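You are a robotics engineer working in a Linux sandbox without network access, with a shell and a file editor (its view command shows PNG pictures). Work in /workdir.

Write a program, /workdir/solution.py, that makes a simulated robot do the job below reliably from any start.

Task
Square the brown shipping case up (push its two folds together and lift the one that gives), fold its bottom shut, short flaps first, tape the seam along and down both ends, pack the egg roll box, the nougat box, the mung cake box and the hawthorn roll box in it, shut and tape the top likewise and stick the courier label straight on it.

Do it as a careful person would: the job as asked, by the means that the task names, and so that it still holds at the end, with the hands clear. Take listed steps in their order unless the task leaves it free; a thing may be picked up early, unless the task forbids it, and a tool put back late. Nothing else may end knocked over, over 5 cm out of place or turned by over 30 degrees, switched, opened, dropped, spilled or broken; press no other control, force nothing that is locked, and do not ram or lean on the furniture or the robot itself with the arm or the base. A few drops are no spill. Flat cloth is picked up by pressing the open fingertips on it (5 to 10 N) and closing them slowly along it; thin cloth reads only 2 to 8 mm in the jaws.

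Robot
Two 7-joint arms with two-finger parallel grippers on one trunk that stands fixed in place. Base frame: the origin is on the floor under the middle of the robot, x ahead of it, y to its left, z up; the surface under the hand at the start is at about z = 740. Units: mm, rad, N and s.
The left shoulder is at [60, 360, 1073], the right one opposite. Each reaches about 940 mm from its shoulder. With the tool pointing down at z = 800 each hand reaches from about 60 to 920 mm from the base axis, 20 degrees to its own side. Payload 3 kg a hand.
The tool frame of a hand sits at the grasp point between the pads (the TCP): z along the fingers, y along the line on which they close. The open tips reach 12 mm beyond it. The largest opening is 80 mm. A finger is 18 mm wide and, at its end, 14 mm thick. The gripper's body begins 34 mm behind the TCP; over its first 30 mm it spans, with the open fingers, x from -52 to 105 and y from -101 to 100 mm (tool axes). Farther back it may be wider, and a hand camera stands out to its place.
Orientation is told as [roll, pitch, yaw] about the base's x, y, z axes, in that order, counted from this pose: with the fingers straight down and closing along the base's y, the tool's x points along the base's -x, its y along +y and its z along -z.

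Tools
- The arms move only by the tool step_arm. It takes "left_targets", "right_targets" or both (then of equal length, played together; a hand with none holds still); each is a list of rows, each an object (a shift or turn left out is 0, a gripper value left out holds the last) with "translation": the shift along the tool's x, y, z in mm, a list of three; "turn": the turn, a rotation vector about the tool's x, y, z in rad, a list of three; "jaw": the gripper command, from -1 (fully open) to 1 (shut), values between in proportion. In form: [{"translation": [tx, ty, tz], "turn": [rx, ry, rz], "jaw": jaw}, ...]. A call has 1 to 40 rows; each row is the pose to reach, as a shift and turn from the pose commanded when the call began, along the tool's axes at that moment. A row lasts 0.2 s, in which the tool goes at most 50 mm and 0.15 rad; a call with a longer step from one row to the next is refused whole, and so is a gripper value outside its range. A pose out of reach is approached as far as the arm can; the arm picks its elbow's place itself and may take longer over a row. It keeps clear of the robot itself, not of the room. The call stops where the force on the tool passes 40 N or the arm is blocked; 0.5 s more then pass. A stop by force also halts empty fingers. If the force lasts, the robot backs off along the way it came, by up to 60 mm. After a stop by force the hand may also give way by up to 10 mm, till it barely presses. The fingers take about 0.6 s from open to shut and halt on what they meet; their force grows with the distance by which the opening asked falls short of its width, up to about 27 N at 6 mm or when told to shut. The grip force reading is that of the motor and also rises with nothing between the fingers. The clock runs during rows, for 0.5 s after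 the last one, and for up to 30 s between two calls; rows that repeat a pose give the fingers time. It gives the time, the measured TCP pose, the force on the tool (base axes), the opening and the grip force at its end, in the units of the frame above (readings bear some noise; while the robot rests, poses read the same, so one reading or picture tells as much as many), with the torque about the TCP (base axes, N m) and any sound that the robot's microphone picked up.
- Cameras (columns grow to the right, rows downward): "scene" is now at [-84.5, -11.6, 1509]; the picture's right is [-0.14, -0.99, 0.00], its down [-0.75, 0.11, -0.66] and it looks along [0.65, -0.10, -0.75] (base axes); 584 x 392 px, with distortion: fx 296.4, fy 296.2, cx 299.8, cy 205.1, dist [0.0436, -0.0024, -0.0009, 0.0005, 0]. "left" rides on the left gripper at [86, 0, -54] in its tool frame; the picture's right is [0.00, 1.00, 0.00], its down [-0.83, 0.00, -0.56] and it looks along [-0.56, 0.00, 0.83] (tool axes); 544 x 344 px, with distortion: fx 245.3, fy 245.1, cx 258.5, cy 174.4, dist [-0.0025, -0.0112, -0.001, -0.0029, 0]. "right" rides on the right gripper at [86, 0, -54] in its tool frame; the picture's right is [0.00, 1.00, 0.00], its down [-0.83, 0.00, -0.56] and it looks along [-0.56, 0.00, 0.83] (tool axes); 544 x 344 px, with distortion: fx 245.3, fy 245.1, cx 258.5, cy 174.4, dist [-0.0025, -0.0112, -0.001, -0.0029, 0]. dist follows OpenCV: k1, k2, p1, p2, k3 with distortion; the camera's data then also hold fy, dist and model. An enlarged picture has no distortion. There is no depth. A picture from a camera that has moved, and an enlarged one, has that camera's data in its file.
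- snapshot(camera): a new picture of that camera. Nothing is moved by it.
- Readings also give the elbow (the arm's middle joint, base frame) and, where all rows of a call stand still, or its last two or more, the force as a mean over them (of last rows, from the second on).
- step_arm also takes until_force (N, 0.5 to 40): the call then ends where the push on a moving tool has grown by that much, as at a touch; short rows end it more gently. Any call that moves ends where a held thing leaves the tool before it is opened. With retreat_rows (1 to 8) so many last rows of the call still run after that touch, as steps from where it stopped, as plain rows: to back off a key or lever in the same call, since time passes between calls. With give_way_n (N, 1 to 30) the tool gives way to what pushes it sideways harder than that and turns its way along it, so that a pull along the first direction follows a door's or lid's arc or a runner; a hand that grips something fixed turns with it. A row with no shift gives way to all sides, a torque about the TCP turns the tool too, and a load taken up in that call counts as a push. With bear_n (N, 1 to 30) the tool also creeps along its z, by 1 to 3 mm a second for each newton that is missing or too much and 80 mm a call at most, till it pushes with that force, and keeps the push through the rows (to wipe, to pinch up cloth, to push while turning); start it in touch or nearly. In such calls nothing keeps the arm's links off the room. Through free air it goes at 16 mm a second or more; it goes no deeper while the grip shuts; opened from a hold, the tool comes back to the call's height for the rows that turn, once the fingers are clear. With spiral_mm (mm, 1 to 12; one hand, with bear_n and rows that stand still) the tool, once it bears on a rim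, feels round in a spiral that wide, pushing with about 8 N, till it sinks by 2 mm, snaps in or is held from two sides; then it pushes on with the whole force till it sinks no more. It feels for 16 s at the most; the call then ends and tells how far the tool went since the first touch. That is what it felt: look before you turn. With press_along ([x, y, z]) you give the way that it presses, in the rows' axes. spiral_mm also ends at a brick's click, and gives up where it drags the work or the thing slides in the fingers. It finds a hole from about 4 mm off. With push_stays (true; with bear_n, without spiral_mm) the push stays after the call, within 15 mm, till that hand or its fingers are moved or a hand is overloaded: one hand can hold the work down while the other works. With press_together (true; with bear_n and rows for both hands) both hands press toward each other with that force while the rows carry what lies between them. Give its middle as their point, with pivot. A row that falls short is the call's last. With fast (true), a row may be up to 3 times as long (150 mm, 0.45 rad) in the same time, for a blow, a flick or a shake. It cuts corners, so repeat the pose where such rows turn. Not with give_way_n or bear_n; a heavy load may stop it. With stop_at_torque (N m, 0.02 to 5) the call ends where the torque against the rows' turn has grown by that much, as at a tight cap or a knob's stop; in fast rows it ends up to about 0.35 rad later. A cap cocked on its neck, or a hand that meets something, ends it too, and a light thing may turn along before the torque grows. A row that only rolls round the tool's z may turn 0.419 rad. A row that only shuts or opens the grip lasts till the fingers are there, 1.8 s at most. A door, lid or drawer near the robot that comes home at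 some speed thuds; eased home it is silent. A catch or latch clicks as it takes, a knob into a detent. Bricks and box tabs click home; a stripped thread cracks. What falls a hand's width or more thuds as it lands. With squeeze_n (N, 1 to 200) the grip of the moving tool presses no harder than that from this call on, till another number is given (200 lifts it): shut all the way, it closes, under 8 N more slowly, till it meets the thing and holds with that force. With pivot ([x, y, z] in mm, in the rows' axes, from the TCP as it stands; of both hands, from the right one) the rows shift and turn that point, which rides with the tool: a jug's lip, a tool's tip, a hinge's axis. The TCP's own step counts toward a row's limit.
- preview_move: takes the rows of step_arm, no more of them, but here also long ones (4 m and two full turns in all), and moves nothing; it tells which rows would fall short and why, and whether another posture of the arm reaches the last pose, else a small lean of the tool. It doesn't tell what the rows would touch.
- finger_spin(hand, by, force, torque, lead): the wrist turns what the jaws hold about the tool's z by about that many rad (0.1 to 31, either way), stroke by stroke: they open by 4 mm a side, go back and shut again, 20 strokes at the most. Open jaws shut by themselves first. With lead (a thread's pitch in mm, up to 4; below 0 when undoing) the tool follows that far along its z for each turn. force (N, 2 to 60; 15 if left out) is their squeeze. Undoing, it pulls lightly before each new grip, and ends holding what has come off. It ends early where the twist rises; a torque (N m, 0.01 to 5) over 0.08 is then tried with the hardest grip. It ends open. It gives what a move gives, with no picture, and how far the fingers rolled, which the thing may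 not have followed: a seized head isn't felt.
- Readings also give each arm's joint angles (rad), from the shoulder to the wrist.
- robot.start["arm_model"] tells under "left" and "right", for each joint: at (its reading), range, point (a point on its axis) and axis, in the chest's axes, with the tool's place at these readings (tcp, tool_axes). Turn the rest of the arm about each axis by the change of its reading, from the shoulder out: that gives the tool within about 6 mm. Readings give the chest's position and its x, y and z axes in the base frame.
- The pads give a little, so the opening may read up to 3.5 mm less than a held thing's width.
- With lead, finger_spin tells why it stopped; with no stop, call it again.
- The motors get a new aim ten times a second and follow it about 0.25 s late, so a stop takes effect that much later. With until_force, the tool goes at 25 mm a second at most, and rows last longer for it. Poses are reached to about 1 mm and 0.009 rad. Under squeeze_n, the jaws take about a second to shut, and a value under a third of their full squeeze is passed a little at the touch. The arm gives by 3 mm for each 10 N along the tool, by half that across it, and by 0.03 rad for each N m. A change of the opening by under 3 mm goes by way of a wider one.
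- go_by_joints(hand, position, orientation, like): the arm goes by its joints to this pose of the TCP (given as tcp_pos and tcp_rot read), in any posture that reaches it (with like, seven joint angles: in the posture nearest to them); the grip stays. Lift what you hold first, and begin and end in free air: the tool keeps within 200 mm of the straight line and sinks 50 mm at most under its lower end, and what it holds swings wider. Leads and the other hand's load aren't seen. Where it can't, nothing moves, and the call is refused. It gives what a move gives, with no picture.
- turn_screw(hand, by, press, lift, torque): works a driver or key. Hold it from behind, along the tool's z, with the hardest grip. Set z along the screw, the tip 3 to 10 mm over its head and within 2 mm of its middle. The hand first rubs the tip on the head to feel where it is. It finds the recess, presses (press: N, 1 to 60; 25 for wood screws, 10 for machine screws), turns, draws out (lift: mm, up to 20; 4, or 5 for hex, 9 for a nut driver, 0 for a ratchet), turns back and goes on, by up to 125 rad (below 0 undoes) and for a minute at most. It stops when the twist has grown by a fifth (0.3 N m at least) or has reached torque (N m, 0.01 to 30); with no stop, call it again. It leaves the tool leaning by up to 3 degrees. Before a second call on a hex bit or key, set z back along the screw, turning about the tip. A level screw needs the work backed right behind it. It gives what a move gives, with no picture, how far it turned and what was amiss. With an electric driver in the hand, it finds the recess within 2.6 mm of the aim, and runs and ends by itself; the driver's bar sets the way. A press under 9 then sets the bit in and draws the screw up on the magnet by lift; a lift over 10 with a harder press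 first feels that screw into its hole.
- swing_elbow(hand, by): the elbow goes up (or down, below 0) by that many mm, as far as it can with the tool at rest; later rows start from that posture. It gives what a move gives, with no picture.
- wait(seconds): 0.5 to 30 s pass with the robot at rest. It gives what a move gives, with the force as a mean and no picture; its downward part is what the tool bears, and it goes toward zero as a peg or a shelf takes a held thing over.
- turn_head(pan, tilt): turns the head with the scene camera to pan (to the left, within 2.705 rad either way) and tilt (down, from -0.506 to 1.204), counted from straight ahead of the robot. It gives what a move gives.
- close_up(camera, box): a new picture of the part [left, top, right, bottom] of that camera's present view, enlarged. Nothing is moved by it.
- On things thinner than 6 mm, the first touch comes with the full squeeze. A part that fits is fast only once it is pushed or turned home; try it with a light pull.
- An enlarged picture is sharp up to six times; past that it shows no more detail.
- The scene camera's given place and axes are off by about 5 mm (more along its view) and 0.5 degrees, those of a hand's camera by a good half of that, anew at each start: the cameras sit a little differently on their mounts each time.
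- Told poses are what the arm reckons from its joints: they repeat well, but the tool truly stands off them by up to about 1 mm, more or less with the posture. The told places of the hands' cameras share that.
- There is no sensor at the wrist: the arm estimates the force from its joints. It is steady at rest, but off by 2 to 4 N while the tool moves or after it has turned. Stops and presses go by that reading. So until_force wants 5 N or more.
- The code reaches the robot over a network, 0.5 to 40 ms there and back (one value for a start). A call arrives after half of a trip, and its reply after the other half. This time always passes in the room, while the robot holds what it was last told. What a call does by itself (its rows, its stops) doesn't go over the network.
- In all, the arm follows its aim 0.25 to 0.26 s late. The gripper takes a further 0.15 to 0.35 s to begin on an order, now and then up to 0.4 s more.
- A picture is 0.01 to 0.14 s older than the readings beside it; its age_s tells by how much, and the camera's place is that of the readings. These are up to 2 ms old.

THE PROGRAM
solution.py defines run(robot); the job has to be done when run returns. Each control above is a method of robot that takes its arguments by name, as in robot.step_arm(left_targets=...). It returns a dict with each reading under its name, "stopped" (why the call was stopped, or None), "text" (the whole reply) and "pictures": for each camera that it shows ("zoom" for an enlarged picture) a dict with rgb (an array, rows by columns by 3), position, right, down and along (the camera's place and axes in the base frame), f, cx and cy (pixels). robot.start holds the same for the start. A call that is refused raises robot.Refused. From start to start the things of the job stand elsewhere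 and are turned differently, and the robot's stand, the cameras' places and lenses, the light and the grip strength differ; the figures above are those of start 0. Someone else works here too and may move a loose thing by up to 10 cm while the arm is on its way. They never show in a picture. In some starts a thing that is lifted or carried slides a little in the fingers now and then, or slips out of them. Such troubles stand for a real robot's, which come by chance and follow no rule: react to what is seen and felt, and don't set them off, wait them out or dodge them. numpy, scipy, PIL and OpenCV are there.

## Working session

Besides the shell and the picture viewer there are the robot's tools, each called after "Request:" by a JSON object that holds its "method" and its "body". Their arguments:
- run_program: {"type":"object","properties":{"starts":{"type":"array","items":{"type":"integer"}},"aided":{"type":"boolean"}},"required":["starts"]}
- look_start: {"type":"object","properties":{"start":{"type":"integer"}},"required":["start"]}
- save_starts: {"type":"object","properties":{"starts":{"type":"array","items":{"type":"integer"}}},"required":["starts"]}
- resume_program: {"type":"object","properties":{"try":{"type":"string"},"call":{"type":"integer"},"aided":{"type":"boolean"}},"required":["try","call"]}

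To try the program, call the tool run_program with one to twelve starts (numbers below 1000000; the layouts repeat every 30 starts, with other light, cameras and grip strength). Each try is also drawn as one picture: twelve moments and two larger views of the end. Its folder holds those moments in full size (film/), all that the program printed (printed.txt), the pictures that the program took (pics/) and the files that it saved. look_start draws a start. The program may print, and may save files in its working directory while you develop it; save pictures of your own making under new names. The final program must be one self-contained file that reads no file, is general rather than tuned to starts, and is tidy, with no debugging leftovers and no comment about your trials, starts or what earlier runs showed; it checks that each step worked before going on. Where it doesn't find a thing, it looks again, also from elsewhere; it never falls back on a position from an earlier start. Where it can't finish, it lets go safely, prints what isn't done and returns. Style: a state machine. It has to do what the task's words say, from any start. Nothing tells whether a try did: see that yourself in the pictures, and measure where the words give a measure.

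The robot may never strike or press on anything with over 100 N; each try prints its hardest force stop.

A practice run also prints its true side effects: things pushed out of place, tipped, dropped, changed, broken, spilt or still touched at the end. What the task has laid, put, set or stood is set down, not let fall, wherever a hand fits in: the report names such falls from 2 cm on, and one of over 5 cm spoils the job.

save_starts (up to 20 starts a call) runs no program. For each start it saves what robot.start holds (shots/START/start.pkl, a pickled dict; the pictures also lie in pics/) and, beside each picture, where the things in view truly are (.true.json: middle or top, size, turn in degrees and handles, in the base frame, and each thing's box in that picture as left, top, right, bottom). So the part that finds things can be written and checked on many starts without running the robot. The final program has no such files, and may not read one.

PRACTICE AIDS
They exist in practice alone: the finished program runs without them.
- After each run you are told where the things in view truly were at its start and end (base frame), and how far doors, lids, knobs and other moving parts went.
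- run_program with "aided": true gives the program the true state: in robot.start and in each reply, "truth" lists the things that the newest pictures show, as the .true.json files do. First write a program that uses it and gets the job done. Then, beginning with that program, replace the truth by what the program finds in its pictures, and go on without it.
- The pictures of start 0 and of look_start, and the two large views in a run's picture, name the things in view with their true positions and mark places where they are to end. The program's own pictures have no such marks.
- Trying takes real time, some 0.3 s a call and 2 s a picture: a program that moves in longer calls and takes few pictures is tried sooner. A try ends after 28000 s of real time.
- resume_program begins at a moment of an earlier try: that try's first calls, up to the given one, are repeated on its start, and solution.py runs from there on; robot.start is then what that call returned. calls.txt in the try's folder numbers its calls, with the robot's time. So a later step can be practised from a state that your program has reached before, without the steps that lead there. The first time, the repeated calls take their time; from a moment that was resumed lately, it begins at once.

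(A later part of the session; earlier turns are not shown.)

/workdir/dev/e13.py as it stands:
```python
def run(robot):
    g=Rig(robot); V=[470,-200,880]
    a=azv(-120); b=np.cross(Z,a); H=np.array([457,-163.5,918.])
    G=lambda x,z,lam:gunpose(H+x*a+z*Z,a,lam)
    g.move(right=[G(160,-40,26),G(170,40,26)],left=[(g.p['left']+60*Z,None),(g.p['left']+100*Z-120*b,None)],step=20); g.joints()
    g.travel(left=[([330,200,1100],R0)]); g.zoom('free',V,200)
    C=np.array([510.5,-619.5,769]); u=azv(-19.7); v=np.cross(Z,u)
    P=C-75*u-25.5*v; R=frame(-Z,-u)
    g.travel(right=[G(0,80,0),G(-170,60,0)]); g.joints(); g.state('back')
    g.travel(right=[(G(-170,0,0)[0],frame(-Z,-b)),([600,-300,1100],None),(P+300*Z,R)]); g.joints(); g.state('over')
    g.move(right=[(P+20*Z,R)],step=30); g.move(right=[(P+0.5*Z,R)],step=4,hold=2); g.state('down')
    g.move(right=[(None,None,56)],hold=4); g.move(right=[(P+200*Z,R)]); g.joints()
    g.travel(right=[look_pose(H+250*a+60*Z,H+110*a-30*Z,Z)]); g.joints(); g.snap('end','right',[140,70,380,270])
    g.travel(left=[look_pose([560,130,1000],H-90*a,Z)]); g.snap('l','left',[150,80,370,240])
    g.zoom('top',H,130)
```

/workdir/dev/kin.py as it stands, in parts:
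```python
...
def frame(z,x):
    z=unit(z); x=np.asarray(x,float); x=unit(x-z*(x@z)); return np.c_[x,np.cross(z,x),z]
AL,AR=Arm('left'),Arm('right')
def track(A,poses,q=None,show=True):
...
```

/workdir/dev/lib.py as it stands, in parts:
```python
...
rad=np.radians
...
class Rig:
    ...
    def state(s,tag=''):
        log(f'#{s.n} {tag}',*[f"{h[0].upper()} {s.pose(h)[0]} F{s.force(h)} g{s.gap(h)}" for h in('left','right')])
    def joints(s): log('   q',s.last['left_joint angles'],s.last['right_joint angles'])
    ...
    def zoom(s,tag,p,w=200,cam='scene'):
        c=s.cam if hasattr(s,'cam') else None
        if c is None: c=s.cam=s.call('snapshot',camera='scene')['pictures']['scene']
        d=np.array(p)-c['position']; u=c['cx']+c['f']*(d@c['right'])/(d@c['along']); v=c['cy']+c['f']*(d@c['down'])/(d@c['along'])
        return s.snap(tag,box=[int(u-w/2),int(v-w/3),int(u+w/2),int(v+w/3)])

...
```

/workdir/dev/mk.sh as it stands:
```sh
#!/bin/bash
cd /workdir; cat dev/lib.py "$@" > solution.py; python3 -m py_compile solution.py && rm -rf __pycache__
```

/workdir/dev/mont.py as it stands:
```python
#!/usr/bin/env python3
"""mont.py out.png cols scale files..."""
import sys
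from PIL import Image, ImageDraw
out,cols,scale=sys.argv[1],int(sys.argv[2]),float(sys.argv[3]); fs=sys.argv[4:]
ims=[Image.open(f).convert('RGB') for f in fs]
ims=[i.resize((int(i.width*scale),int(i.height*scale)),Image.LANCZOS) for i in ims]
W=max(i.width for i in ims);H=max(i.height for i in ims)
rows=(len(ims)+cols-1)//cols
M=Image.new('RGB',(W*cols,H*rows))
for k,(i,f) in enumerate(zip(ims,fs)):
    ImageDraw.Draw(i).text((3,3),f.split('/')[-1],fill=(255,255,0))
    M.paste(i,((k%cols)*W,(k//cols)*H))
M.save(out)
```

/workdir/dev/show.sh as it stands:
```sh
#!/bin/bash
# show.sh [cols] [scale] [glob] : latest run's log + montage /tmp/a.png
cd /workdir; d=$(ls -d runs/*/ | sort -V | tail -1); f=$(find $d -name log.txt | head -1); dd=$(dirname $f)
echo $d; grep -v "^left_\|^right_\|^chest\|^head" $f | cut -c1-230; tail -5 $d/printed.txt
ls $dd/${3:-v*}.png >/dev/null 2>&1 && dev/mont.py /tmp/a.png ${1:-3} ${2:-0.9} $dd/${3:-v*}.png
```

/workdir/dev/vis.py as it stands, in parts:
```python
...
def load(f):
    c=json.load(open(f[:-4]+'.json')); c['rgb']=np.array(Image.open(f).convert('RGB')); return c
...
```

```bash
cd /workdir && dev/show.sh 2 0.9
```

```text
runs/037_start0/
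   q [0.737, -0.206, 0.354, 2.543, -0.401, 0.438, 0.909] [-1.663, 0.789, 1.543, 2.192, 0.337, 2.18, 0.56]
#4 free L [ 331.1  199.9 1093. ] F[1.1 0.  0.6] g79.9 R [ 347.9 -352.9 1131. ] F[ 0.8  2.9 -3.9] g22.0
     case [390.0, -123.0, 866.0] -120.0 90 bBf=90 bw=93 fBf=90 lBf=90 lw=87 rBf=90 rtf=1 rw=87
   q [0.63, -0.77, -0.086, 2.693, -0.066, 1.229, 0.592] [-0.295, 1.066, 1.122, 1.199, 0.581, 1.885, 1.372]
#5 back L [ 330.9  200.5 1093.2] F[ 1.2 -0.1  1.2] g79.9 R [ 559.5   11.8 1157.4] F[ 1.7  3.3 -4.1] g21.8
   q [0.63, -0.77, -0.086, 2.693, -0.065, 1.229, 0.59] [-0.897, -0.288, 0.278, 2.386, 0.093, 1.042, -0.33]
#6 over L [ 330.9  200.6 1093.1] F[ 0.9 -0.8  0.9] g79.9 R [ 432.1 -616.9 1066.1] F[ 2.5  0.9 -6.3] g21.8
#8 down L [ 330.9  200.7 1093.1] F[ 0.1 -1.2  2.3] g79.9 R [ 432.5 -616.3  769.1] F[ 1.3 -0.1 -0.9] g21.8
   q [0.63, -0.77, -0.086, 2.693, -0.065, 1.229, 0.59] [-0.89, -0.138, 0.286, 2.52, 0.065, 0.752, -0.304]
  OFF right 68.3 1.091 right hand out of reach, approached as far as the arm can: row 9 (row 9: the arm would meet the robot's body; short by 3.0 mm and 0.052 rad)|right joints allow a turn about the tool's z of: [6.283, 0.0]
   q [0.63, -0.77, -0.086, 2.693, -0.065, 1.229, 0.59] [0.586, -1.382, -1.977, 2.964, -0.585, 0.602, -3.648]
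#13 end L [ 330.9  200.6 1093.1] F[0.1 0.  0.9] g79.9 R [ 377.2 -395.6  909.2] F[-0.3 -8.1  0.9] g55.9
     case [390.0, -123.0, 866.0] -120.0 90 bBf=90 btf=-8 bw=93 fBf=90 ftf=2 rBf=90 rtf=1 rw=87
#15 l L [542.   61.9 920.4] F[0.5 1.5 2.1] g79.9 R [ 377.2 -395.5  909.2] F[-1.  -8.3  1. ] g55.9
     case [390.0, -123.0, 866.0] -120.0 90 bBf=90 bw=93 fBf=90 lBf=90 lw=87 rBf=90 rtf=1 rw=87
#16 top L [542.   61.9 920.4] F[0.5 1.5 2.1] g79.9 R [ 377.2 -395.5  909.2] F[-1.  -8.3  1. ] g55.9
     case [390.0, -123.0, 866.0] -120.0 90 bBf=90 fBf=90 lBf=90 ltf=-0 lw=87 rBf=90 rtf=1 rw=87
```

View /tmp/a.png

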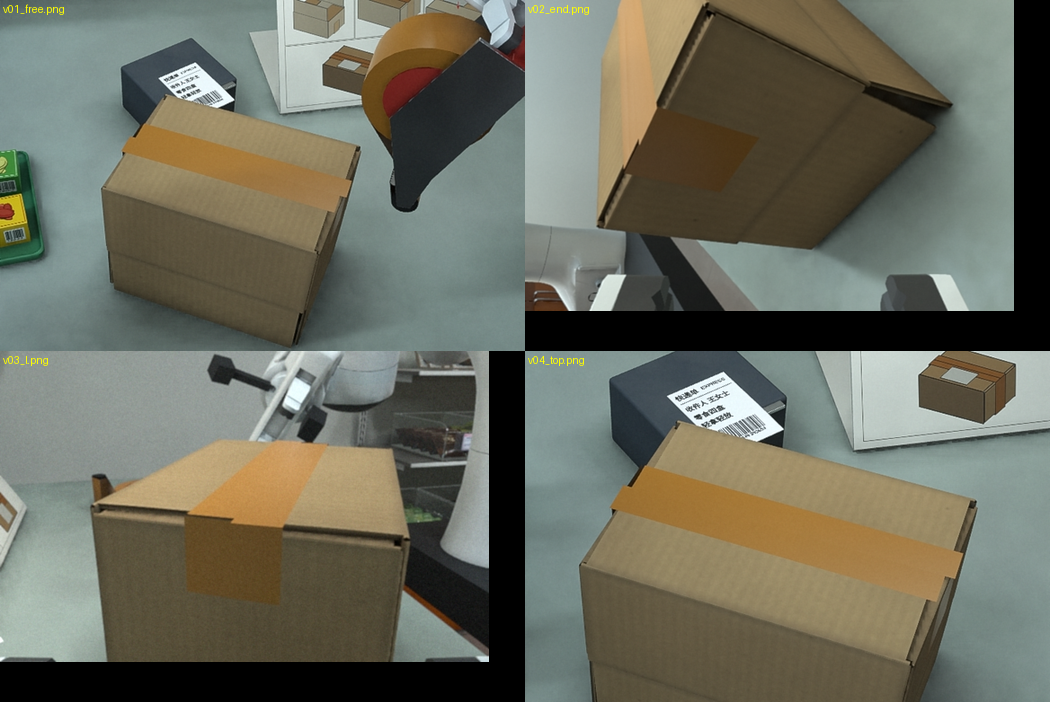

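```bash
cd /workdir
cat dev/kin.py; cat dev/k2.py | head -40; cat dev/vis.py; cat runs/037_start0/calls.txt | cut -c1-100 | tail -18
```

```text
import numpy as np,pickle
from scipy.spatial.transform import Rotation as Rot
_s=pickle.load(open('/workdir/shots/0/start.pkl','rb')); AM=_s['arm_model']; CH=np.array(_s['chest position'])
class Arm:
    def __init__(s,h):
        m=AM[h]; s.at=np.array(m['at']); s.lo,s.hi=np.array(m['range']).T
        s.pt=np.array(m['point'])+CH; s.ax=np.array(m['axis']); s.ax/=np.linalg.norm(s.ax,axis=1)[:,None]
        s.tcp=np.array(m['tcp'])+CH; s.R=Rot.from_matrix(np.array(m['tool_axes']).T).as_matrix()
    def fk(s,q):
        R=np.eye(3); t=np.zeros(3); P=[];A=[]
        for p,a,d in zip(s.pt,s.ax,q-s.at):
            P.append(R@p+t); A.append(R@a)
            K=np.array([[0,-a[2],a[1]],[a[2],0,-a[0]],[-a[1],a[0],0]]); Q=np.eye(3)+np.sin(d)*K+(1-np.cos(d))*K@K
            t=R@(p-Q@p)+t; R=R@Q
        return R@s.tcp+t,R@s.R,np.array(P),np.array(A)
    def ik(s,p,R,q,n=60,m=.05):
        q=np.array(q,float)
        for i in range(n):
            x,Q,P,A=s.fk(q); e=np.r_[(p-x)/300,Rot.from_matrix(R@Q.T).as_rotvec()]
            if np.abs(e).max()<1e-3: return q,True
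            J=np.r_[np.cross(A,x-P).T/300,A.T]
            for _ in range(3):
                d=J.T@np.linalg.solve(J@J.T+1e-3*np.eye(6),e); d*=min(1,.4/np.abs(d).max())
                bad=((q+d>s.hi-m)&(d>0))|((q+d<s.lo+m)&(d<0))
                if not bad.any(): break
                J[:,bad]=0
            q=np.clip(q+d,s.lo+m,s.hi-m)
        return q,False
    def sols(s,p,R,n=30,seed=0):
        r=np.random.default_rng(seed); out=[]
        for i in range(n):
            q,ok=s.ik(np.array(p,float),R,r.uniform(s.lo,s.hi)*[.6,.6,.6,1,.8,1,1])
            if ok: out.append(q)
        return out
    def margin(s,q): return np.minimum(q-s.lo,s.hi-q).min()

Z=np.array([0,0,1.]); X=np.array([1.,0,0]); Y=np.array([0,1.,0]); rad=np.radians
np.set_printoptions(precision=2,suppress=True,linewidth=200)
def unit(v): v=np.asarray(v,float); return v/np.linalg.norm(v)
def rot(axis,deg): return Rot.from_rotvec(unit(axis)*rad(deg)).as_matrix()
def frame(z,x):
    z=unit(z); x=np.asarray(x,float); x=unit(x-z*(x@z)); return np.c_[x,np.cross(z,x),z]
AL,AR=Arm('left'),Arm('right')
def track(A,poses,q=None,show=True):
    q=A.at.copy() if q is None else np.array(q,float); x,Q,_,_=A.fk(q); out=[]
    for p,R in poses:
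        p=np.array(p,float); rv=Rot.from_matrix(Q.T@R).as_rotvec(); n=int(max(1,np.linalg.norm(p-x)/25,np.linalg.norm(rv)/.1)); good=True
        for k in range(1,n+1):
            q,ok=A.ik(x+(p-x)*k/n,Q@Rot.from_rotvec(rv*k/n).as_matrix(),q); good&=ok
        x,Q=p,R; out.append(q); P=A.fk(q)[2]
        if show: print('ok ' if good else 'end' if ok else 'BAD',q,'m%.2f'%A.margin(q),'elbow',P[3].round(),'wrist',P[5].round())
    return out
from kin import *
def azv(a): return np.array([np.cos(rad(a)),np.sin(rad(a)),0.])
def gun(roller,d,lam):
    l=rad(lam); up=Z*np.cos(l)+d*np.sin(l); v=-d*np.cos(l)+Z*np.sin(l)
    return roller+183*up+34.5*v,frame(np.cross(d,Z),up)
def family(A,p,R,q,sg,n=14):
    out=[]; prev=None
    for i in range(n*3):
        x,Q,P,Ax=A.fk(q); J=np.r_[np.cross(Ax,x-P).T/300,Ax.T]; v=np.linalg.svd(J)[2][-1]
        if prev is None: v=v*np.sign(v[2])*sg
        elif v@prev<0: v=-v
        prev=v; q,ok=A.ik(p,R,q+.1*v)
        if i%3==2: out.append(q); print(ok,q,'m%.2f'%A.margin(q),A.fk(q)[2][3].round())
    return out
if __name__=='__main__':
  a=azv(-120); H=np.array([460,-164,918.75])
  p,R=gun(H-140*a-35*Z,a,0); q,ok=AR.ik(p,R,np.array([0.356,0.792,-0.124,1.288,1.182,2.271,0.883]))
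  F=family(AR,p,R,q,1,9)
  for q in F[2:9:2]:
    print(); track(AR,[gun(H-113*a+12*Z,a,10),gun(H-20*a+12*Z,a,15),gun(H+113*a+12*Z,a,50),gun(H+126*a-55*Z,a,60)],q)
import numpy as np,cv2,json
from PIL import Image
np.set_printoptions(precision=1,suppress=True,linewidth=200)
def load(f):
    c=json.load(open(f[:-4]+'.json')); c['rgb']=np.array(Image.open(f).convert('RGB')); return c
def project(c,P):
    d=np.asarray(P,float)-c['position']; w=d@np.array(c['along']); x=d@np.array(c['right'])/w; y=d@np.array(c['down'])/w
    k1,k2,p1,p2,k3=c.get('dist') or [0]*5; r=x*x+y*y; s=1+r*(k1+r*(k2+r*k3))
    return np.stack([c['cx']+c['f']*(x*s+2*p1*x*y+p2*(r+2*x*x)),c['cy']+c.get('fy',c['f'])*(y*s+p1*(r+2*y*y)+2*p2*x*y)],-1)
def ray(c,uv):
    K=np.array([[c['f'],0,c['cx']],[0,c.get('fy',c['f']),c['cy']],[0,0,1]])
    n=cv2.undistortPoints(np.asarray(uv,float).reshape(-1,1,2),K,np.array(c.get('dist') or [0.]*5))[:,0]
    return n[:,:1]*np.array(c['right'])+n[:,1:]*np.array(c['down'])+c['along']
def onplane(c,uv,z):
    d=ray(c,uv); return c['position']+d*((z-c['position'][2])/d[:,2:])
def ortho(c,O,U,V,ur,vr,s=2):
    """picture of the plane O+u U+v V; columns u, rows v"""
    u,v=np.meshgrid(np.arange(ur[0],ur[1],1/s),np.arange(vr[0],vr[1],1/s)); m=project(c,np.array(O)+u[...,None]*np.array(U)+v[...,None]*np.array(V)).astype('f4')
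    return cv2.remap(c['rgb'],m[...,0],m[...,1],cv2.INTER_LINEAR)
def grid(im,ur,vr,s,step=20):
    im=im.copy()
    for u in range(int(np.ceil(ur[0]/step))*step,ur[1],step):
        x=int((u-ur[0])*s); im[::4,x]=(0,255,255); cv2.putText(im,str(u),(x+2,10),0,.35,(255,255,0))
    for v in range(int(np.ceil(vr[0]/step))*step,vr[1],step):
        y=int((v-vr[0])*s); im[y,::4]=(0,255,255); cv2.putText(im,str(v),(0,y-2),0,.35,(255,255,0))
    return im
120 232.1 s step_arm
121 232.1 s close_up
122 234.7 s step_arm
123 236.8 s step_arm
124 236.9 s snapshot
125 236.9 s close_up
126 240.0 s step_arm
127 247.1 s step_arm
128 250.4 s step_arm
129 252.4 s step_arm
130 254.7 s step_arm
131 256.3 s step_arm
132 262.9 s step_arm
133 265.3 s step_arm
134 265.3 s close_up
135 270.8 s step_arm
136 270.9 s close_up
137 271.1 s close_up
```

```bash
cd /workdir && cat > dev/k3.py <<'E'
from kin import *
def azv(a): return np.array([np.cos(rad(a)),np.sin(rad(a)),0.])
def clampR(n,up,t): return frame(n*np.cos(rad(t))-up*np.sin(rad(t)),up)
def pose(M,az,h,c,t):
    a=azv(az); b=np.cross(Z,a); n=a if h=='left' else -a
    up=Z*np.cos(rad(c))+b*np.sin(rad(c)); R=clampR(n,up,t)
    return np.array(M)-n*110-R@[8,0,12],R
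for h,A in(('left',AL),('right',AR)):
  for az,M in((-120,(460,-165)),(-90,(490,-165))):
    for sg in(1,-1):
        print(h,az,sg,'two rolls')
        q=track(A,[pose([*M,1000],az,h,0,60),pose([*M,900],az,h,0,25)],show=False)[-1]
        track(A,[pose([*M,866],az,h,-45*sg,22),pose([*M,900],az,h,0,22),pose([*M,840],az,h,45*sg,22)],q)
        print(h,az,sg,'one flip (reverse order)')
        track(A,[pose([*M,815],az,h,0,25),pose([*M,900],az,h,45*sg,20),pose([*M,930],az,h,90*sg,0),pose([*M,930],az,h,135*sg,-30),pose([*M,866],az,h,180*sg,-45)],q)
E
cd dev && python3 k3.py
```

```text
left -120 1 two rolls
ok  [ 0.1   0.67  0.4   1.98  1.46  1.04 -0.27] m1.05 elbow [ 312.  301. 1273.] wrist [522. 127. 991.]
ok  [0.19 0.63 0.31 1.87 1.14 1.19 0.74] m1.10 elbow [ 301.  288. 1282.] wrist [ 554.  117. 1035.]
ok  [0.26 0.92 0.22 1.55 0.97 1.49 1.51] m0.57 elbow [ 346.  266. 1201.] wrist [612. 110. 958.]
left -120 1 one flip (reverse order)
ok  [0.24 0.79 0.28 1.8  1.12 1.1  0.66] m0.93 elbow [ 328.  272. 1238.] wrist [554. 107. 963.]
ok  [0.24 0.79 0.23 1.63 1.02 1.52 1.55] m0.53 elbow [ 329.  275. 1238.] wrist [ 607.  117. 1011.]
BAD [ 0.55  0.54 -0.16  1.89  1.5   1.68  2.01] m0.07 elbow [ 266.  250. 1301.] wrist [ 562.  143. 1066.]
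BAD [-0.56  1.37  1.43  1.92  2.54 -0.23  1.34] m0.32 elbow [ 367.  458. 1125.] wrist [ 538.  110. 1059.]
BAD [-0.27  1.02  1.11  1.88  2.68 -0.23  1.99] m0.09 elbow [ 358.  367. 1207.] wrist [ 510.   47. 1038.]
left -120 -1 two rolls
ok  [0.25 0.86 0.22 1.58 0.98 1.51 1.53] m0.55 elbow [ 338.  269. 1218.] wrist [611. 111. 983.]
ok  [0.2  0.63 0.3  1.87 1.14 1.19 0.74] m1.10 elbow [ 300.  287. 1282.] wrist [ 554.  117. 1035.]
ok  [ 0.1   0.74  0.4   1.96  1.45  1.02 -0.3 ] m0.99 elbow [ 324.  300. 1256.] wrist [525. 126. 966.]
left -120 -1 one flip (reverse order)
ok  [0.24 0.79 0.28 1.8  1.12 1.1  0.66] m0.93 elbow [ 328.  272. 1238.] wrist [554. 107. 963.]
ok  [ 0.07  0.62  0.43  2.    1.43  1.07 -0.21] m1.04 elbow [ 301.  308. 1287.] wrist [ 525.  131. 1018.]
ok  [-0.    0.78  0.47  1.78  1.23  1.42 -0.88] m0.94 elbow [ 335.  323. 1245.] wrist [583. 144. 998.]
ok  [ 0.12  0.8   0.45  1.52  0.75  1.51 -1.4 ] m0.93 elbow [ 333.  292. 1239.] wrist [ 622.   92. 1064.]
ok  [ 0.14  0.58  0.5   1.94  0.76  0.8  -2.11] m1.09 elbow [ 286.  288. 1297.] wrist [ 508.   70. 1058.]
left -90 1 two rolls
ok  [ 0.35  0.45  0.23  2.3   2.29  0.95 -0.59] m0.58 elbow [ 251.  270. 1322.] wrist [ 424.  124. 1001.]
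ok  [0.27 0.39 0.29 2.25 1.82 0.88 0.51] m0.79 elbow [ 239.  285. 1336.] wrist [ 447.  122. 1046.]
ok  [0.22 0.64 0.26 2.07 1.52 1.12 1.28] m0.79 elbow [ 303.  284. 1278.] wrist [500. 142. 969.]
left -90 1 one flip (reverse order)
ok  [0.31 0.59 0.26 2.16 1.86 0.84 0.38] m0.87 elbow [ 284.  266. 1291.] wrist [457. 112. 974.]
ok  [0.2  0.5  0.28 2.15 1.55 1.15 1.35] m0.73 elbow [ 272.  294. 1313.] wrist [ 490.  147. 1021.]
ok  [0.11 0.45 0.37 2.29 1.93 1.26 1.91] m0.17 elbow [ 262.  308. 1324.] wrist [ 453.  164. 1013.]
ok  [-0.55  0.69  1.25  2.25  2.55  0.35  2.02] m0.05 elbow [ 290.  409. 1300.] wrist [ 440.  111. 1092.]
BAD [-0.33  1.2   1.17  1.65  2.75 -0.49  2.02] m0.05 elbow [ 374.  388. 1158.] wrist [ 588.   82. 1033.]
left -90 -1 two rolls
ok  [0.22 0.58 0.26 2.1  1.52 1.14 1.32] m0.76 elbow [ 289.  287. 1294.] wrist [497. 143. 993.]
ok  [0.28 0.38 0.29 2.25 1.82 0.88 0.51] m0.79 elbow [ 238.  285. 1336.] wrist [ 447.  122. 1046.]
ok  [ 0.34  0.52  0.23  2.28  2.29  0.98 -0.64] m0.57 elbow [ 268.  266. 1306.] wrist [428. 125. 976.]
left -90 -1 one flip (reverse order)
ok  [0.31 0.59 0.26 2.16 1.86 0.84 0.38] m0.87 elbow [ 284.  266. 1291.] wrist [457. 112. 974.]
ok  [ 0.33  0.37  0.25  2.33  2.24  0.96 -0.52] m0.63 elbow [ 233.  279. 1338.] wrist [ 422.  127. 1029.]
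ok  [ 0.3   0.45  0.16  2.25  1.95  1.33 -1.19] m0.78 elbow [ 258.  285. 1322.] wrist [ 465.  164. 1012.]
ok  [ 0.41  0.42  0.07  2.06  1.39  1.22 -1.58] m0.98 elbow [ 246.  273. 1327.] wrist [ 510.  130. 1075.]
ok  [ 0.6   0.37  0.11  2.19  1.52  0.54 -2.24] m0.85 elbow [ 212.  245. 1338.] wrist [ 421.   56. 1065.]
right -120 1 two rolls
ok  [ 1.69 -0.27 -1.95  2.98  2.13  1.06 -0.9 ] m0.06 elbow [ 150. -463. 1370.] wrist [ 278. -401. 1003.]
ok  [ 1.1  -0.37 -1.31  2.94  1.7   0.78  0.25] m0.09 elbow [  89. -479. 1376.] wrist [ 299. -400. 1054.]
ok  [ 1.81 -0.55 -2.17  2.75  1.28  0.88  1.  ] m0.29 elbow [ 175. -542. 1318.] wrist [ 338. -439.  976.]
right -120 1 one flip (reverse order)
ok  [-0.1   0.25 -0.05  2.84  1.92  1.13  0.06] m0.20 elbow [ 217. -380. 1359.] wrist [ 318. -400.  980.]
ok  [-0.18  0.07 -0.11  2.83  1.5   1.34  1.07] m0.21 elbow [ 160. -387. 1383.] wrist [ 326. -439. 1030.]
ok  [-0.22  0.04 -0.13  2.96  1.74  1.55  1.71] m0.08 elbow [ 150. -391. 1385.] wrist [ 278. -440. 1017.]
end [-2.03  0.95  1.72  2.95  2.66  0.3   1.58] m0.08 elbow [  24. -620. 1268.] wrist [ 294. -410. 1075.]
BAD [-1.56  0.93  1.35  2.59  2.8  -0.17  1.96] m0.06 elbow [ 142. -624. 1246.] wrist [ 407. -431. 1030.]
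right -120 -1 two rolls
ok  [-0.16  0.2  -0.11  2.77  1.5   1.33  1.  ] m0.26 elbow [ 199. -392. 1367.] wrist [ 338. -439. 1002.]
ok  [-0.1  -0.11 -0.06  2.96  1.8   1.09  0.31] m0.08 elbow [ 107. -370. 1396.] wrist [ 295. -398. 1052.]
ok  [-0.1   0.21 -0.07  2.96  2.21  1.33 -0.84] m0.08 elbow [ 207. -380. 1364.] wrist [ 274. -397.  978.]
right -120 -1 one flip (reverse order)
ok  [-0.1   0.25 -0.05  2.84  1.92  1.13  0.06] m0.20 elbow [ 217. -380. 1359.] wrist [ 318. -400.  980.]
ok  [-1.92  0.53  1.6   2.99  2.03  0.77 -0.91] m0.05 elbow [  83. -537. 1346.] wrist [ 280. -408. 1033.]
ok  [-1.86  0.53  1.39  2.91  1.53  1.05 -1.44] m0.13 elbow [  89. -548. 1338.] wrist [ 292. -448. 1017.]
ok  [-2.07  0.38  1.82  2.8   1.12  0.97 -1.71] m0.23 elbow [  83. -484. 1374.] wrist [ 339. -430. 1081.]
ok  [-1.87  0.37  2.    2.87  1.76  0.3  -2.67] m0.16 elbow [ 108. -460. 1380.] wrist [ 323. -321. 1082.]
right -90 1 two rolls
ok  [-0.17  0.34 -0.08  2.52  1.53  1.33 -0.52] m0.52 elbow [ 238. -398. 1344.] wrist [ 419. -453. 1000.]
ok  [-0.12  0.26 -0.11  2.43  1.21  1.35  0.45] m0.61 elbow [ 218. -388. 1357.] wrist [ 452. -451. 1048.]
ok  [-0.11  0.57 -0.13  2.18  1.04  1.56  1.14] m0.86 elbow [ 296. -397. 1295.] wrist [ 511. -467.  973.]
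right -90 1 one flip (reverse order)
ok  [-0.11  0.47 -0.09  2.36  1.27  1.25  0.31] m0.67 elbow [ 275. -391. 1317.] wrist [ 463. -441.  976.]
ok  [-0.12  0.42 -0.14  2.24  1.05  1.61  1.21] m0.79 elbow [ 261. -395. 1328.] wrist [ 500. -473. 1027.]
ok  [-0.15  0.38 -0.18  2.38  1.3   1.75  1.92] m0.15 elbow [ 248. -404. 1336.] wrist [ 452. -494. 1013.]
BAD [ 1.21  0.91 -1.54  2.61  1.73  2.19  2.01] m0.07 elbow [ 225. -154. 1266.] wrist [ 396. -457. 1082.]
BAD [ 1.59  0.91 -1.63  2.45  1.71  1.81  2.01] m0.07 elbow [ 139. -113. 1271.] wrist [ 451. -310. 1137.]
right -90 -1 two rolls
ok  [-0.11  0.5  -0.13  2.21  1.03  1.58  1.17] m0.83 elbow [ 281. -396. 1311.] wrist [ 508. -468.  998.]
ok  [-0.13  0.26 -0.1   2.43  1.21  1.34  0.45] m0.61 elbow [ 218. -389. 1357.] wrist [ 452. -451. 1048.]
ok  [-0.19  0.42 -0.06  2.49  1.54  1.33 -0.58] m0.55 elbow [ 259. -403. 1328.] wrist [ 423. -453.  975.]
right -90 -1 one flip (reverse order)
ok  [-0.11  0.47 -0.09  2.36  1.27  1.25  0.31] m0.67 elbow [ 275. -391. 1317.] wrist [ 463. -441.  976.]
ok  [-0.2   0.25 -0.07  2.53  1.48  1.36 -0.45] m0.50 elbow [ 214. -396. 1359.] wrist [ 417. -456. 1027.]
ok  [-0.27  0.4  -0.05  2.33  1.28  1.71 -1.19] m0.70 elbow [ 251. -418. 1332.] wrist [ 465. -494. 1012.]
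ok  [-0.19  0.32 -0.01  2.19  0.9   1.59 -1.77] m0.85 elbow [ 235. -394. 1346.] wrist [ 522. -452. 1084.]
ok  [-0.1   0.13  0.06  2.52  1.09  0.91 -2.5 ] m0.52 elbow [ 183. -367. 1376.] wrist [ 437. -374. 1076.]
```

```bash
cd /workdir && cat dev/lay.py; ls shots/0 shots/0/pics; python3 -c "
import json
t=json.load(open('shots/0/pics/000_scene.true.json'))
for x in t if isinstance(t,list) else t['things']: print(x)
" | cut -c1-330
```

```text
import json,glob,numpy as np,cv2
S=.33
tiles=[]
names=set()
for s in range(20):
    T={}
    for f in glob.glob(f'shots/{s}/pics/*.true.json'):
        for t in json.load(open(f))['things']: T[t['name']]=t
    names|=set(T)
    im=np.full((int(750*S),int(1250*S),3),255,np.uint8)
    P=lambda x,y:(int((500-y)*S),int((980-x)*S))
    for x in range(300,901,100): cv2.line(im,P(x,500),P(x,-750),(225,225,225))
    for y in range(-700,501,100): cv2.line(im,P(230,y),P(980,y),(225,225,225) if y else (150,150,150))
    for n,t in T.items():
        if 'size' not in t or 'inside' in n: continue
        c=np.array(t.get('centre',t.get('top'))[:2]); a=np.radians(t['yaw']); e=np.array([np.cos(a),np.sin(a)]); f=np.array([-e[1],e[0]]); w,h=t['size'][:2]
        if n=='brown shipping case': c=c+75*e; w,h=370,250
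        cv2.polylines(im,[np.array([P(*(c+i*w/2*e+j*h/2*f)) for i,j in((1,1),(1,-1),(-1,-1),(-1,1))])],True,(0,0,200) if 'case' in n else (0,0,0))
    cv2.putText(im,str(s),(5,15),0,.5,(255,0,0))
    tiles.append(im)
print(names)
cv2.imwrite('/tmp/a.png',np.vstack([np.hstack(tiles[i:i+4]) for i in range(0,20,4)]))
shots/0:
pics
start.pkl

shots/0/pics:
000_left.json
000_left.png
000_left.true.json
000_right.json
000_right.png
000_right.true.json
000_scene.json
000_scene.png
000_scene.true.json
{'name': 'brown shipping case', 'centre': [445.0, -214.0, 742.0], 'size': [220.0, 101.0, 4.0], 'yaw': -74.0, 'tilt': 0, 'foot_top_z': [740.0, 743.0]}
{'name': 'egg roll box', 'centre': [613.0, 237.0, 767.0], 'size': [92.0, 48.0, 38.0], 'yaw': -82.0, 'tilt': 0, 'foot_top_z': [748.0, 786.0], 'box': [176, 192, 209, 215]}
{'name': 'brown shipping case inside', 'top': [402.0, -226.0, 818.0], 'size': [208.0, 138.0], 'yaw': -74.0}
{'name': 'nougat box', 'centre': [530.0, 229.0, 763.0], 'size': [92.0, 48.0, 30.0], 'yaw': -87.0, 'tilt': 0, 'foot_top_z': [748.0, 778.0], 'box': [176, 213, 210, 235]}
{'name': 'mung cake box', 'centre': [624.0, 119.0, 765.0], 'size': [92.0, 48.0, 34.0], 'yaw': -88.0, 'tilt': 0, 'foot_top_z': [748.0, 782.0], 'box': [214, 188, 244, 208]}
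{'name': 'hawthorn roll box', 'centre': [541.0, 111.0, 766.0], 'size': [92.0, 48.0, 36.0], 'yaw': -83.0, 'tilt': 0, 'foot_top_z': [748.0, 784.0], 'box': [215, 204, 248, 228]}
{'name': 'courier label', 'centre': [695.0, -169.0, 815.0], 'size': [60.0, 90.0, 0.0], 'yaw': -65.0, 'tilt': 0, 'foot_top_z': [814.0, 816.0], 'box': [296, 155, 325, 175]}
{'name': 'brown shipping case back wall', 'centre': [485.0, -358.0, 751.0], 'moves': 'turns', 'axis': [-0.96, -0.27, 0.0], 'pivot': [514.0, -464.0, 749.0], 'now': 178.0, 'shut_open': [90.0, 0.0], 'box': [340, 196, 416, 240]}
{'name': 'brown shipping case back top flap', 'centre': [571.0, -334.0, 751.0], 'handles': [[599.0, -326.0, 751.0]], 'moves': 'turns', 'axis': [-0.27, 0.96, 0.0], 'pivot': [534.0, -344.0, 751.0], 'now': 0.0, 'shut_open': [90.0, 0.0], 'box': [330, 182, 395, 215]}
{'name': 'brown shipping case back bottom flap', 'centre': [399.0, -382.0, 751.0], 'handles': [[380.0, -424.0, 751.0]], 'moves': 'turns', 'axis': [0.27, -0.96, 0.0], 'pivot': [436.0, -372.0, 751.0], 'now': 0.0, 'shut_open': [90.0, 0.0], 'box': [358, 218, 431, 259]}
{'name': 'green order tray', 'centre': [577.0, 174.0, 746.0], 'size': [180.0, 240.0, 13.0], 'yaw': -175.0, 'tilt': 0, 'foot_top_z': [740.0, 753.0], 'box': [174, 188, 253, 243]}
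{'name': 'brown shipping case front top flap', 'centre': [530.0, -190.0, 742.0], 'handles': [[559.0, -182.0, 742.0]], 'moves': 'turns', 'axis': [0.27, -0.96, 0.0], 'pivot': [494.0, -200.0, 742.0], 'now': 0.0, 'shut_open': [90.0, 0.0], 'box': [291, 201, 340, 231]}
{'name': 'brown shipping case left wall', 'centre': [435.0, -180.0, 748.0], 'moves': 'turns', 'axis': [-0.96, -0.27, 0.0], 'pivot': [455.0, -252.0, 749.0], 'now': 2.0, 'shut_open': [90.0, 0.0], 'box': [299, 217, 356, 257]}
{'name': 'brown shipping case front bottom flap', 'centre': [359.0, -237.0, 742.0], 'handles': [[321.0, -211.0, 742.0]], 'moves': 'turns', 'axis': [-0.27, 0.96, 0.0], 'pivot': [396.0, -227.0, 742.0], 'now': 0.0, 'shut_open': [90.0, 0.0], 'box': [314, 240, 390, 280]}
{'name': 'brown shipping case left top flap', 'centre': [517.0, -157.0, 748.0], 'handles': [[546.0, -149.0, 748.0]], 'moves': 'turns', 'axis': [-0.27, 0.96, -0.03], 'pivot': [480.0, -167.0, 748.0], 'now': 0.0, 'shut_open': [90.0, 0.0], 'box': [291, 201, 340, 232]}
{'name': 'brown shipping case left bottom flap', 'centre': [354.0, -202.0, 748.0], 'handles': [[331.0, -234.0, 749.0]], 'moves': 'turns', 'axis': [0.27, -0.96, 0.03], 'pivot': [390.0, -192.0, 748.0], 'now': 0.0, 'shut_open': [90.0, 0.0], 'box': [313, 239, 369, 278]}
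```

```bash
cd /workdir && python3 dev/lay.py >/dev/null
```

```text
(no output)
```

View /tmp/a.png

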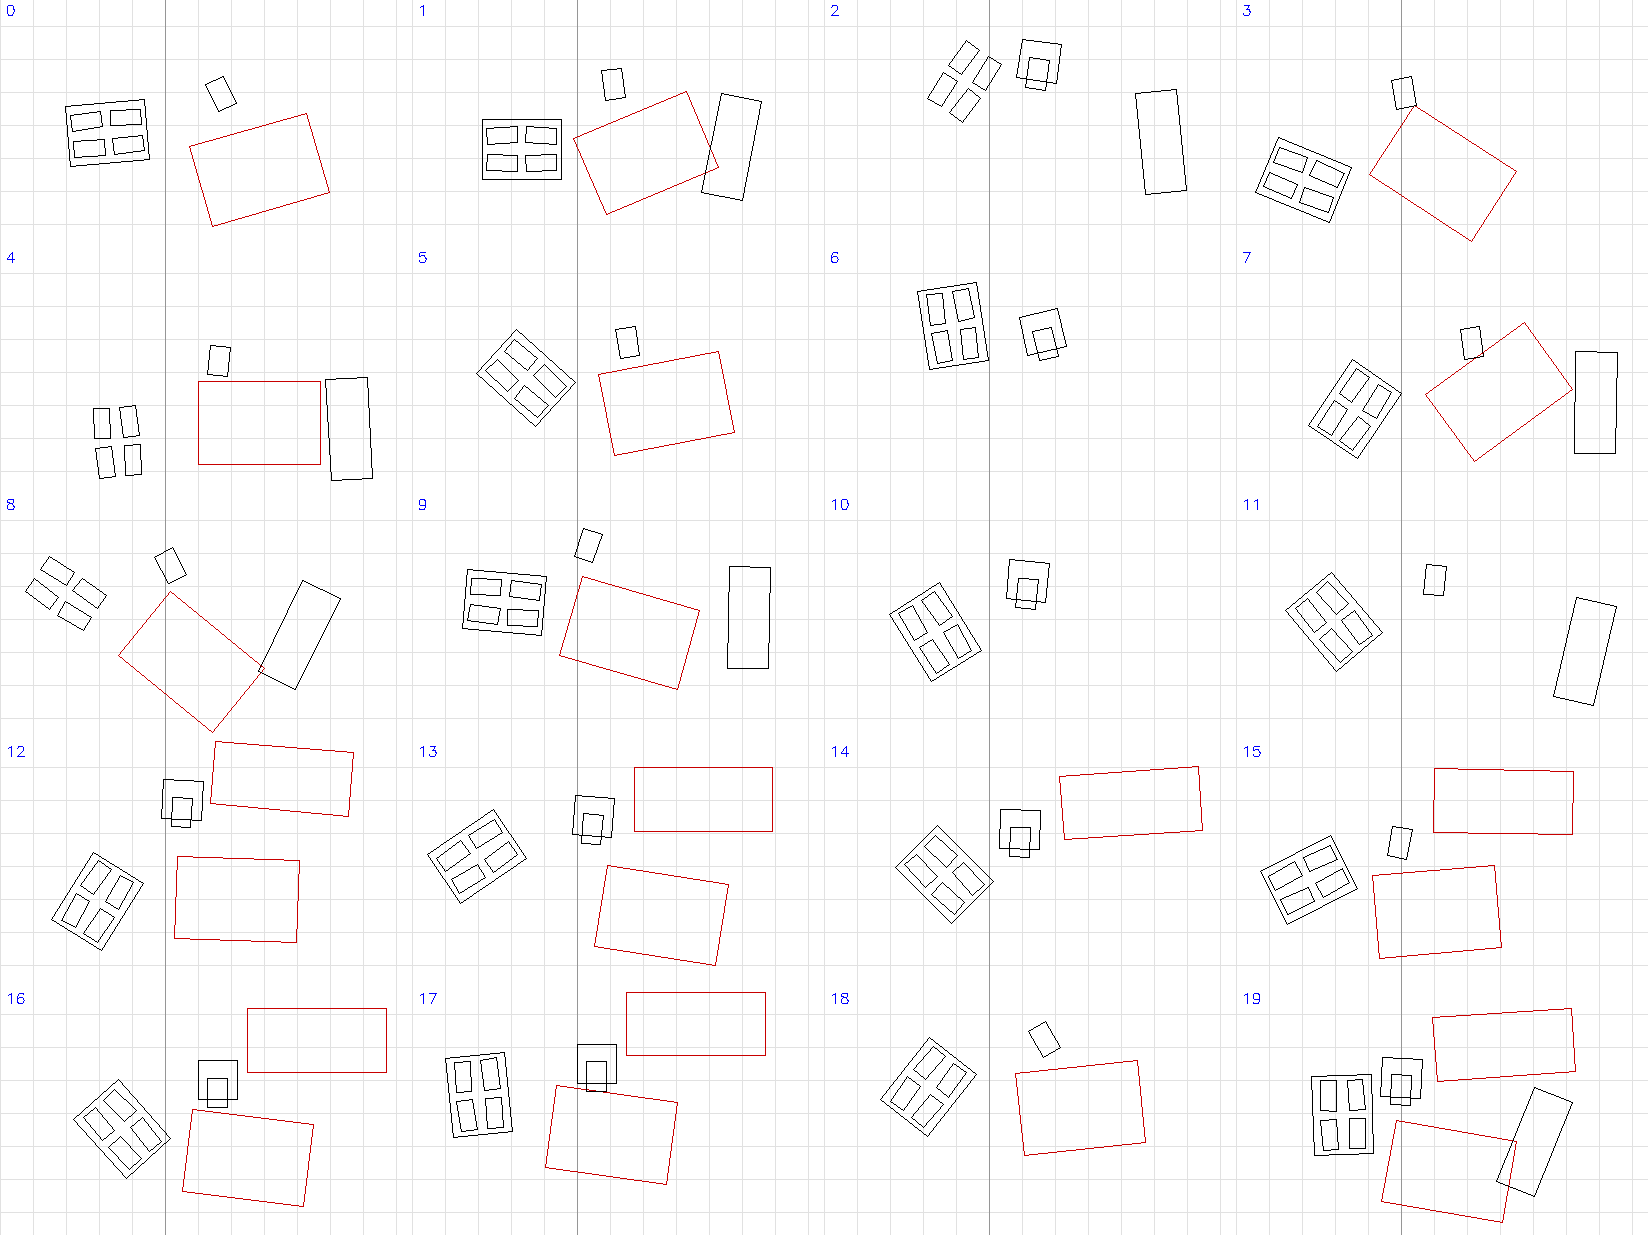

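```bash
cd /workdir && cat > dev/e14.py <<'E'
def run(robot):
    g=Rig(robot); V=[470,-200,850]
    a=azv(-120); b=np.cross(Z,a)
    C=np.array([456.,-161,846]); M=np.array([468.,-165,812.75])
    def hands(P,az,c,t,half,gap=30):
        a=azv(az); b=np.cross(Z,a); up=Z*np.cos(rad(c))+b*np.sin(rad(c)); out={}
        for h,n in(('left',a),('right',-a)):
            R=clampR(n,up,t); k=8*np.sign(t)
            out[h]=(P-n*half+k*up-R@[k,0,12],R,gap)
        return out
    def mv(L,f=None,**kw):
        W=[hands(*x) for x in L]; return (f or g.move)(left=[w['left'] for w in W],right=[w['right'] for w in W],**kw)
    mv([(C+200*Z,-120,-180,-70,190),(C+60*Z,-120,-180,-45,150),(C,-120,-180,-45,130)],g.travel); g.joints(); g.zoom('pre',V,300)
    mv([(C,-120,-180,-45,109)],step=4,hold=3); g.zoom('clamp',V,300)
    T=np.array([490,-165,920.])
    mv([(C+30*Z,-120,-180,-45,109),(T,-100,-170,-42,109)],step=15,turn=.08,hold=1); g.joints(); g.state('up')
    tt=lambda c:np.interp(c,[-180,-135,-90,-45,0],[-45,-30,0,20,25])
    mv([(T,-100,c,tt(c),109) for c in range(-165,-89,15)],step=15,turn=.1,hold=1); g.joints(); g.zoom('mid',V,300)
    mv([(T,-100,c,tt(c),109) for c in range(-75,1,15)],step=15,turn=.1,hold=1); g.joints(); g.state('over')
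    mv([(M+40*Z,-120,0,25,109),(M+6*Z,-120,0,25,109)],step=15,turn=.08,hold=1); g.joints(); g.state('low')
    mv([(M,-120,0,25,109)],step=3,hold=2); g.zoom('down',V,300)
    mv([(M,-120,0,25,118),(M,-120,0,25,135),(M+40*Z,-120,0,35,150),(M+190*Z,-120,0,50,165)],step=15); g.joints(); g.zoom('rel',V,300)
E
dev/mk.sh dev/e14.py
```

```text
(no output)
```

Request:
{"method": "resume_program", "body": {"try": "037_start0", "call": 132, "aided": true}}

```text
start 0: the program ran to its end; ended at 296 s after 14 calls; force stops 0; side effects: none; picture: runs/038_start0/film.png
truly, at the start (base frame, mm): brown shipping case middle [445.0, -214.0, 742.0], turned -74.0 degrees; egg roll box middle [613.0, 237.0, 767.0], turned -82.0 degrees; brown shipping case inside top [402.0, -226.0, 818.0], turned -74.0 degrees; nougat box middle [530.0, 229.0, 763.0], turned -87.0 degrees; mung cake box middle [624.0, 119.0, 765.0], turned -88.0 degrees; hawthorn roll box middle [541.0, 111.0, 766.0], turned -83.0 degrees; courier label middle [695.0, -169.0, 815.0], turned -65.0 degrees; brown shipping case back wall middle [485.0, -358.0, 751.0], turned to 178.0 degrees (shut 90.0, open 0.0); brown shipping case back top flap middle [571.0, -334.0, 751.0], turned to 0.0 degrees (shut 90.0, open 0.0); brown shipping case back bottom flap middle [399.0, -382.0, 751.0], turned to 0.0 degrees (shut 90.0, open 0.0); green order tray middle [577.0, 174.0, 746.0], turned -175.0 degrees; brown shipping case front top flap middle [530.0, -190.0, 742.0], turned to 0.0 degrees (shut 90.0, open 0.0); brown shipping case left wall middle [435.0, -180.0, 748.0], turned to 2.0 degrees (shut 90.0, open 0.0); brown shipping case front bottom flap middle [359.0, -237.0, 742.0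], turned to 0.0 degrees (shut 90.0, open 0.0); brown shipping case left top flap middle [517.0, -157.0, 748.0], turned to 0.0 degrees (shut 90.0, open 0.0); brown shipping case left bottom flap middle [354.0, -202.0, 748.0], turned to 0.0 degrees (shut 90.0, open 0.0)
truly, at the end (base frame, mm): brown shipping case middle [536.0, -203.0, 792.0], turned -121.0 degrees; egg roll box middle [613.0, 237.0, 767.0], turned -82.0 degrees; brown shipping case inside top [471.0, -163.0, 748.0], turned -121.0 degrees; nougat box middle [530.0, 229.0, 763.0], turned -87.0 degrees; mung cake box middle [624.0, 119.0, 765.0], turned -88.0 degrees; hawthorn roll box middle [541.0, 111.0, 766.0], turned -83.0 degrees; courier label middle [695.0, -169.0, 815.0], turned -65.0 degrees; brown shipping case left top flap middle [527.0, -70.0, 877.0], turned to -0.4 degrees (shut 90.0, open 0.0); brown shipping case right top flap middle [411.0, -261.0, 877.0], turned to 0.8 degrees (shut 90.0, open 0.0); brown shipping case left wall middle [527.0, -70.0, 792.0], turned to 87.5 degrees (shut 90.0, open 0.0); brown shipping case right wall middle [411.0, -261.0, 792.0], turned to 87.5 degrees (shut 90.0, open 0.0); brown shipping case front top flap middle [536.0, -203.0, 881.0], turned to 1.0 degrees (shut 90.0, open 0.0); brown shipping case back top flap middle [397.0, -126.0, 881.0], turned to -7.8 degrees (shut 90.0, open 0.0); brown shipping case left bottom flap middle [508.0, -104.0, 746.0], turned to 89.9 degrees (shut 90.0, open 0.0); brown shipping case right bottom flap middle [429.0, -228.0, 746.0], turned to 89.9 degrees (shut 90.0, open 0.0); brown shipping case back wall middle [402.0, -129.0, 792.0], turned to 92.5 degrees (shut 90.0, open 0.0)
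truly, parts that move: brown shipping case back wall turns from 90 (shut) to 0 (open) degrees: 178 at the start, 92.5 to 178 on the way, 92.5 at the end; brown shipping case back top flap turns from 90 (shut) to 0 (open) degrees: 0 at the start, -7.8 to 0 on the way, -7.8 at the end; brown shipping case back bottom flap turns from 90 (shut) to 0 (open) degrees: 0 at the start, 0 to 90.2 on the way, 90 at the end; brown shipping case front top flap turns from 90 (shut) to 0 (open) degrees: 0 at the start, 0 to 3 on the way, 1 at the end; brown shipping case left wall turns from 90 (shut) to 0 (open) degrees: 2 at the start, 2 to 87.5 on the way, 87.5 at the end; brown shipping case front bottom flap turns from 90 (shut) to 0 (open) degrees: 0 at the start, 0 to 90.3 on the way, 90.2 at the end; brown shipping case left top flap turns from 90 (shut) to 0 (open) degrees: 0 at the start, -0.5 to 0 on the way, -0.4 at the end; brown shipping case left bottom flap turns from 90 (shut) to 0 (open) degrees: 0 at the start, 0 to 90 on the way, 89.9 at the end
```

```bash
cd /workdir && dev/show.sh 3 0.7
```

```text
runs/038_start0/
  OFF left 101.4 0.107 right hand out of reach, approached as far as the arm can: row 22 (row 22: joint 4 at its end (1 is at the shoulder); short by 10.0 mm and 0.035 rad)|left joints allow a turn about the tool's z of: [1.396, -
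  OFF right 109.9 0.137 right hand out of reach, approached as far as the arm can: row 22 (row 22: joint 4 at its end (1 is at the shoulder); short by 10.0 mm and 0.035 rad)|left joints allow a turn about the tool's z of: [1.396, 
   q [0.841, 0.386, -0.387, 1.937, 0.949, 1.121, -2.169] [-1.066, -1.215, 1.025, 3.03, 1.567, 1.588, -2.1]
#3 pre L [544.1  -9.4 953.3] F[2.1 0.7 0.9] g30.4 R [ 369.  -313.3  962.2] F[ 2.3 -5.7  1.3] g30.0
     case [390.0, -123.0, 866.0] -120.0 90 bBf=90 bw=93 fBf=90 ftf=2 lBf=90 ltf=-0 lw=87 rtf=1 rw=87
#5 clamp L [521.3 -49.7 860.4] F[ 7.  10.5  7.1] g30.4 R [ 393.4 -272.6  859. ] F[ -6.2 -16.4  10.4] g30.1
     case [392.0, -120.0, 866.0] -119.0 90 bBf=90 bw=93 fBf=90 lBf=90 ltf=-0 lw=87 rBf=90 rtf=1 rw=87
   q [0.836, 0.374, -0.314, 2.061, 1.25, 1.012, -2.002] [-1.461, -0.152, 1.337, 2.578, 1.157, 1.143, -2.265]
#6 up L [514.8 -38.6 929.2] F[ 0.7 14.2 -1.1] g30.8 R [ 471.1 -291.8  930.7] F[  0.4 -17.6  -0.2] g30.4
   q [0.562, 0.562, -0.175, 2.108, 1.833, 1.55, -1.087] [-1.375, 0.572, 1.002, 2.55, 1.152, 1.197, -1.175]
#8 mid L [512.9 -40.7 919.5] F[ 3.  10.7  3.5] g30.7 R [ 468.8 -288.7  919.7] F[ 1.1 -9.7 -3.8] g30.4
     case [508.0, -165.0, 997.0] -100.0 179 bBf=90 bw=92 fBf=90 ftf=1 lBf=90 ltf=-0 lw=88 rtf=1 rw=88
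   q [0.604, 0.374, -0.11, 2.143, 1.587, 1.058, 0.703] [-1.421, 0.11, 1.204, 2.623, 1.257, 1.115, 0.539]
#9 over L [513.8 -38.7 925.8] F[2.3 7.9 1.3] g30.7 R [ 467.7 -291.   926.1] F[-0.6 -3.5 -3.1] g30.2
   q [0.572, 0.764, -0.131, 1.775, 1.337, 1.304, 0.625] [-1.264, 0.438, 1.026, 2.813, 1.789, 0.75, -0.003]
#10 low L [533.4 -53.6 824.7] F[7.5 8.  1.4] g30.7 R [ 404.5 -275.3  823.9] F[-3.3 -3.1 -3. ] g30.2
#12 down L [533.6 -53.7 819.4] F[8.  8.7 2.8] g30.7 R [ 404.5 -275.   818.2] F[-3.7 -3.1 -2.7] g30.2
     case [538.0, -202.0, 795.0] -121.0 90 bBf=90 bw=92 fBf=90 ftf=1 lBf=90 ltf=-0 lw=88 rBf=90 rtf=1 rw=88
   q [0.754, 0.325, -0.325, 1.859, 0.873, 1.211, 1.063] [-0.932, -1.072, 0.733, 2.974, 1.353, 1.454, 1.115]
#14 rel L [ 557.1  -10.4 1014.6] F[ 0.5 -0.5  0.6] g30.4 R [ 377.8 -319.7 1015. ] F[ 5.5  3.9 -4.1] g30.0
     case [536.0, -203.0, 792.0] -121.0 90 btf=-8 bw=92 ftf=1 lBf=90 ltf=-0 lw=88 rBf=90 rtf=1 rw=88
```

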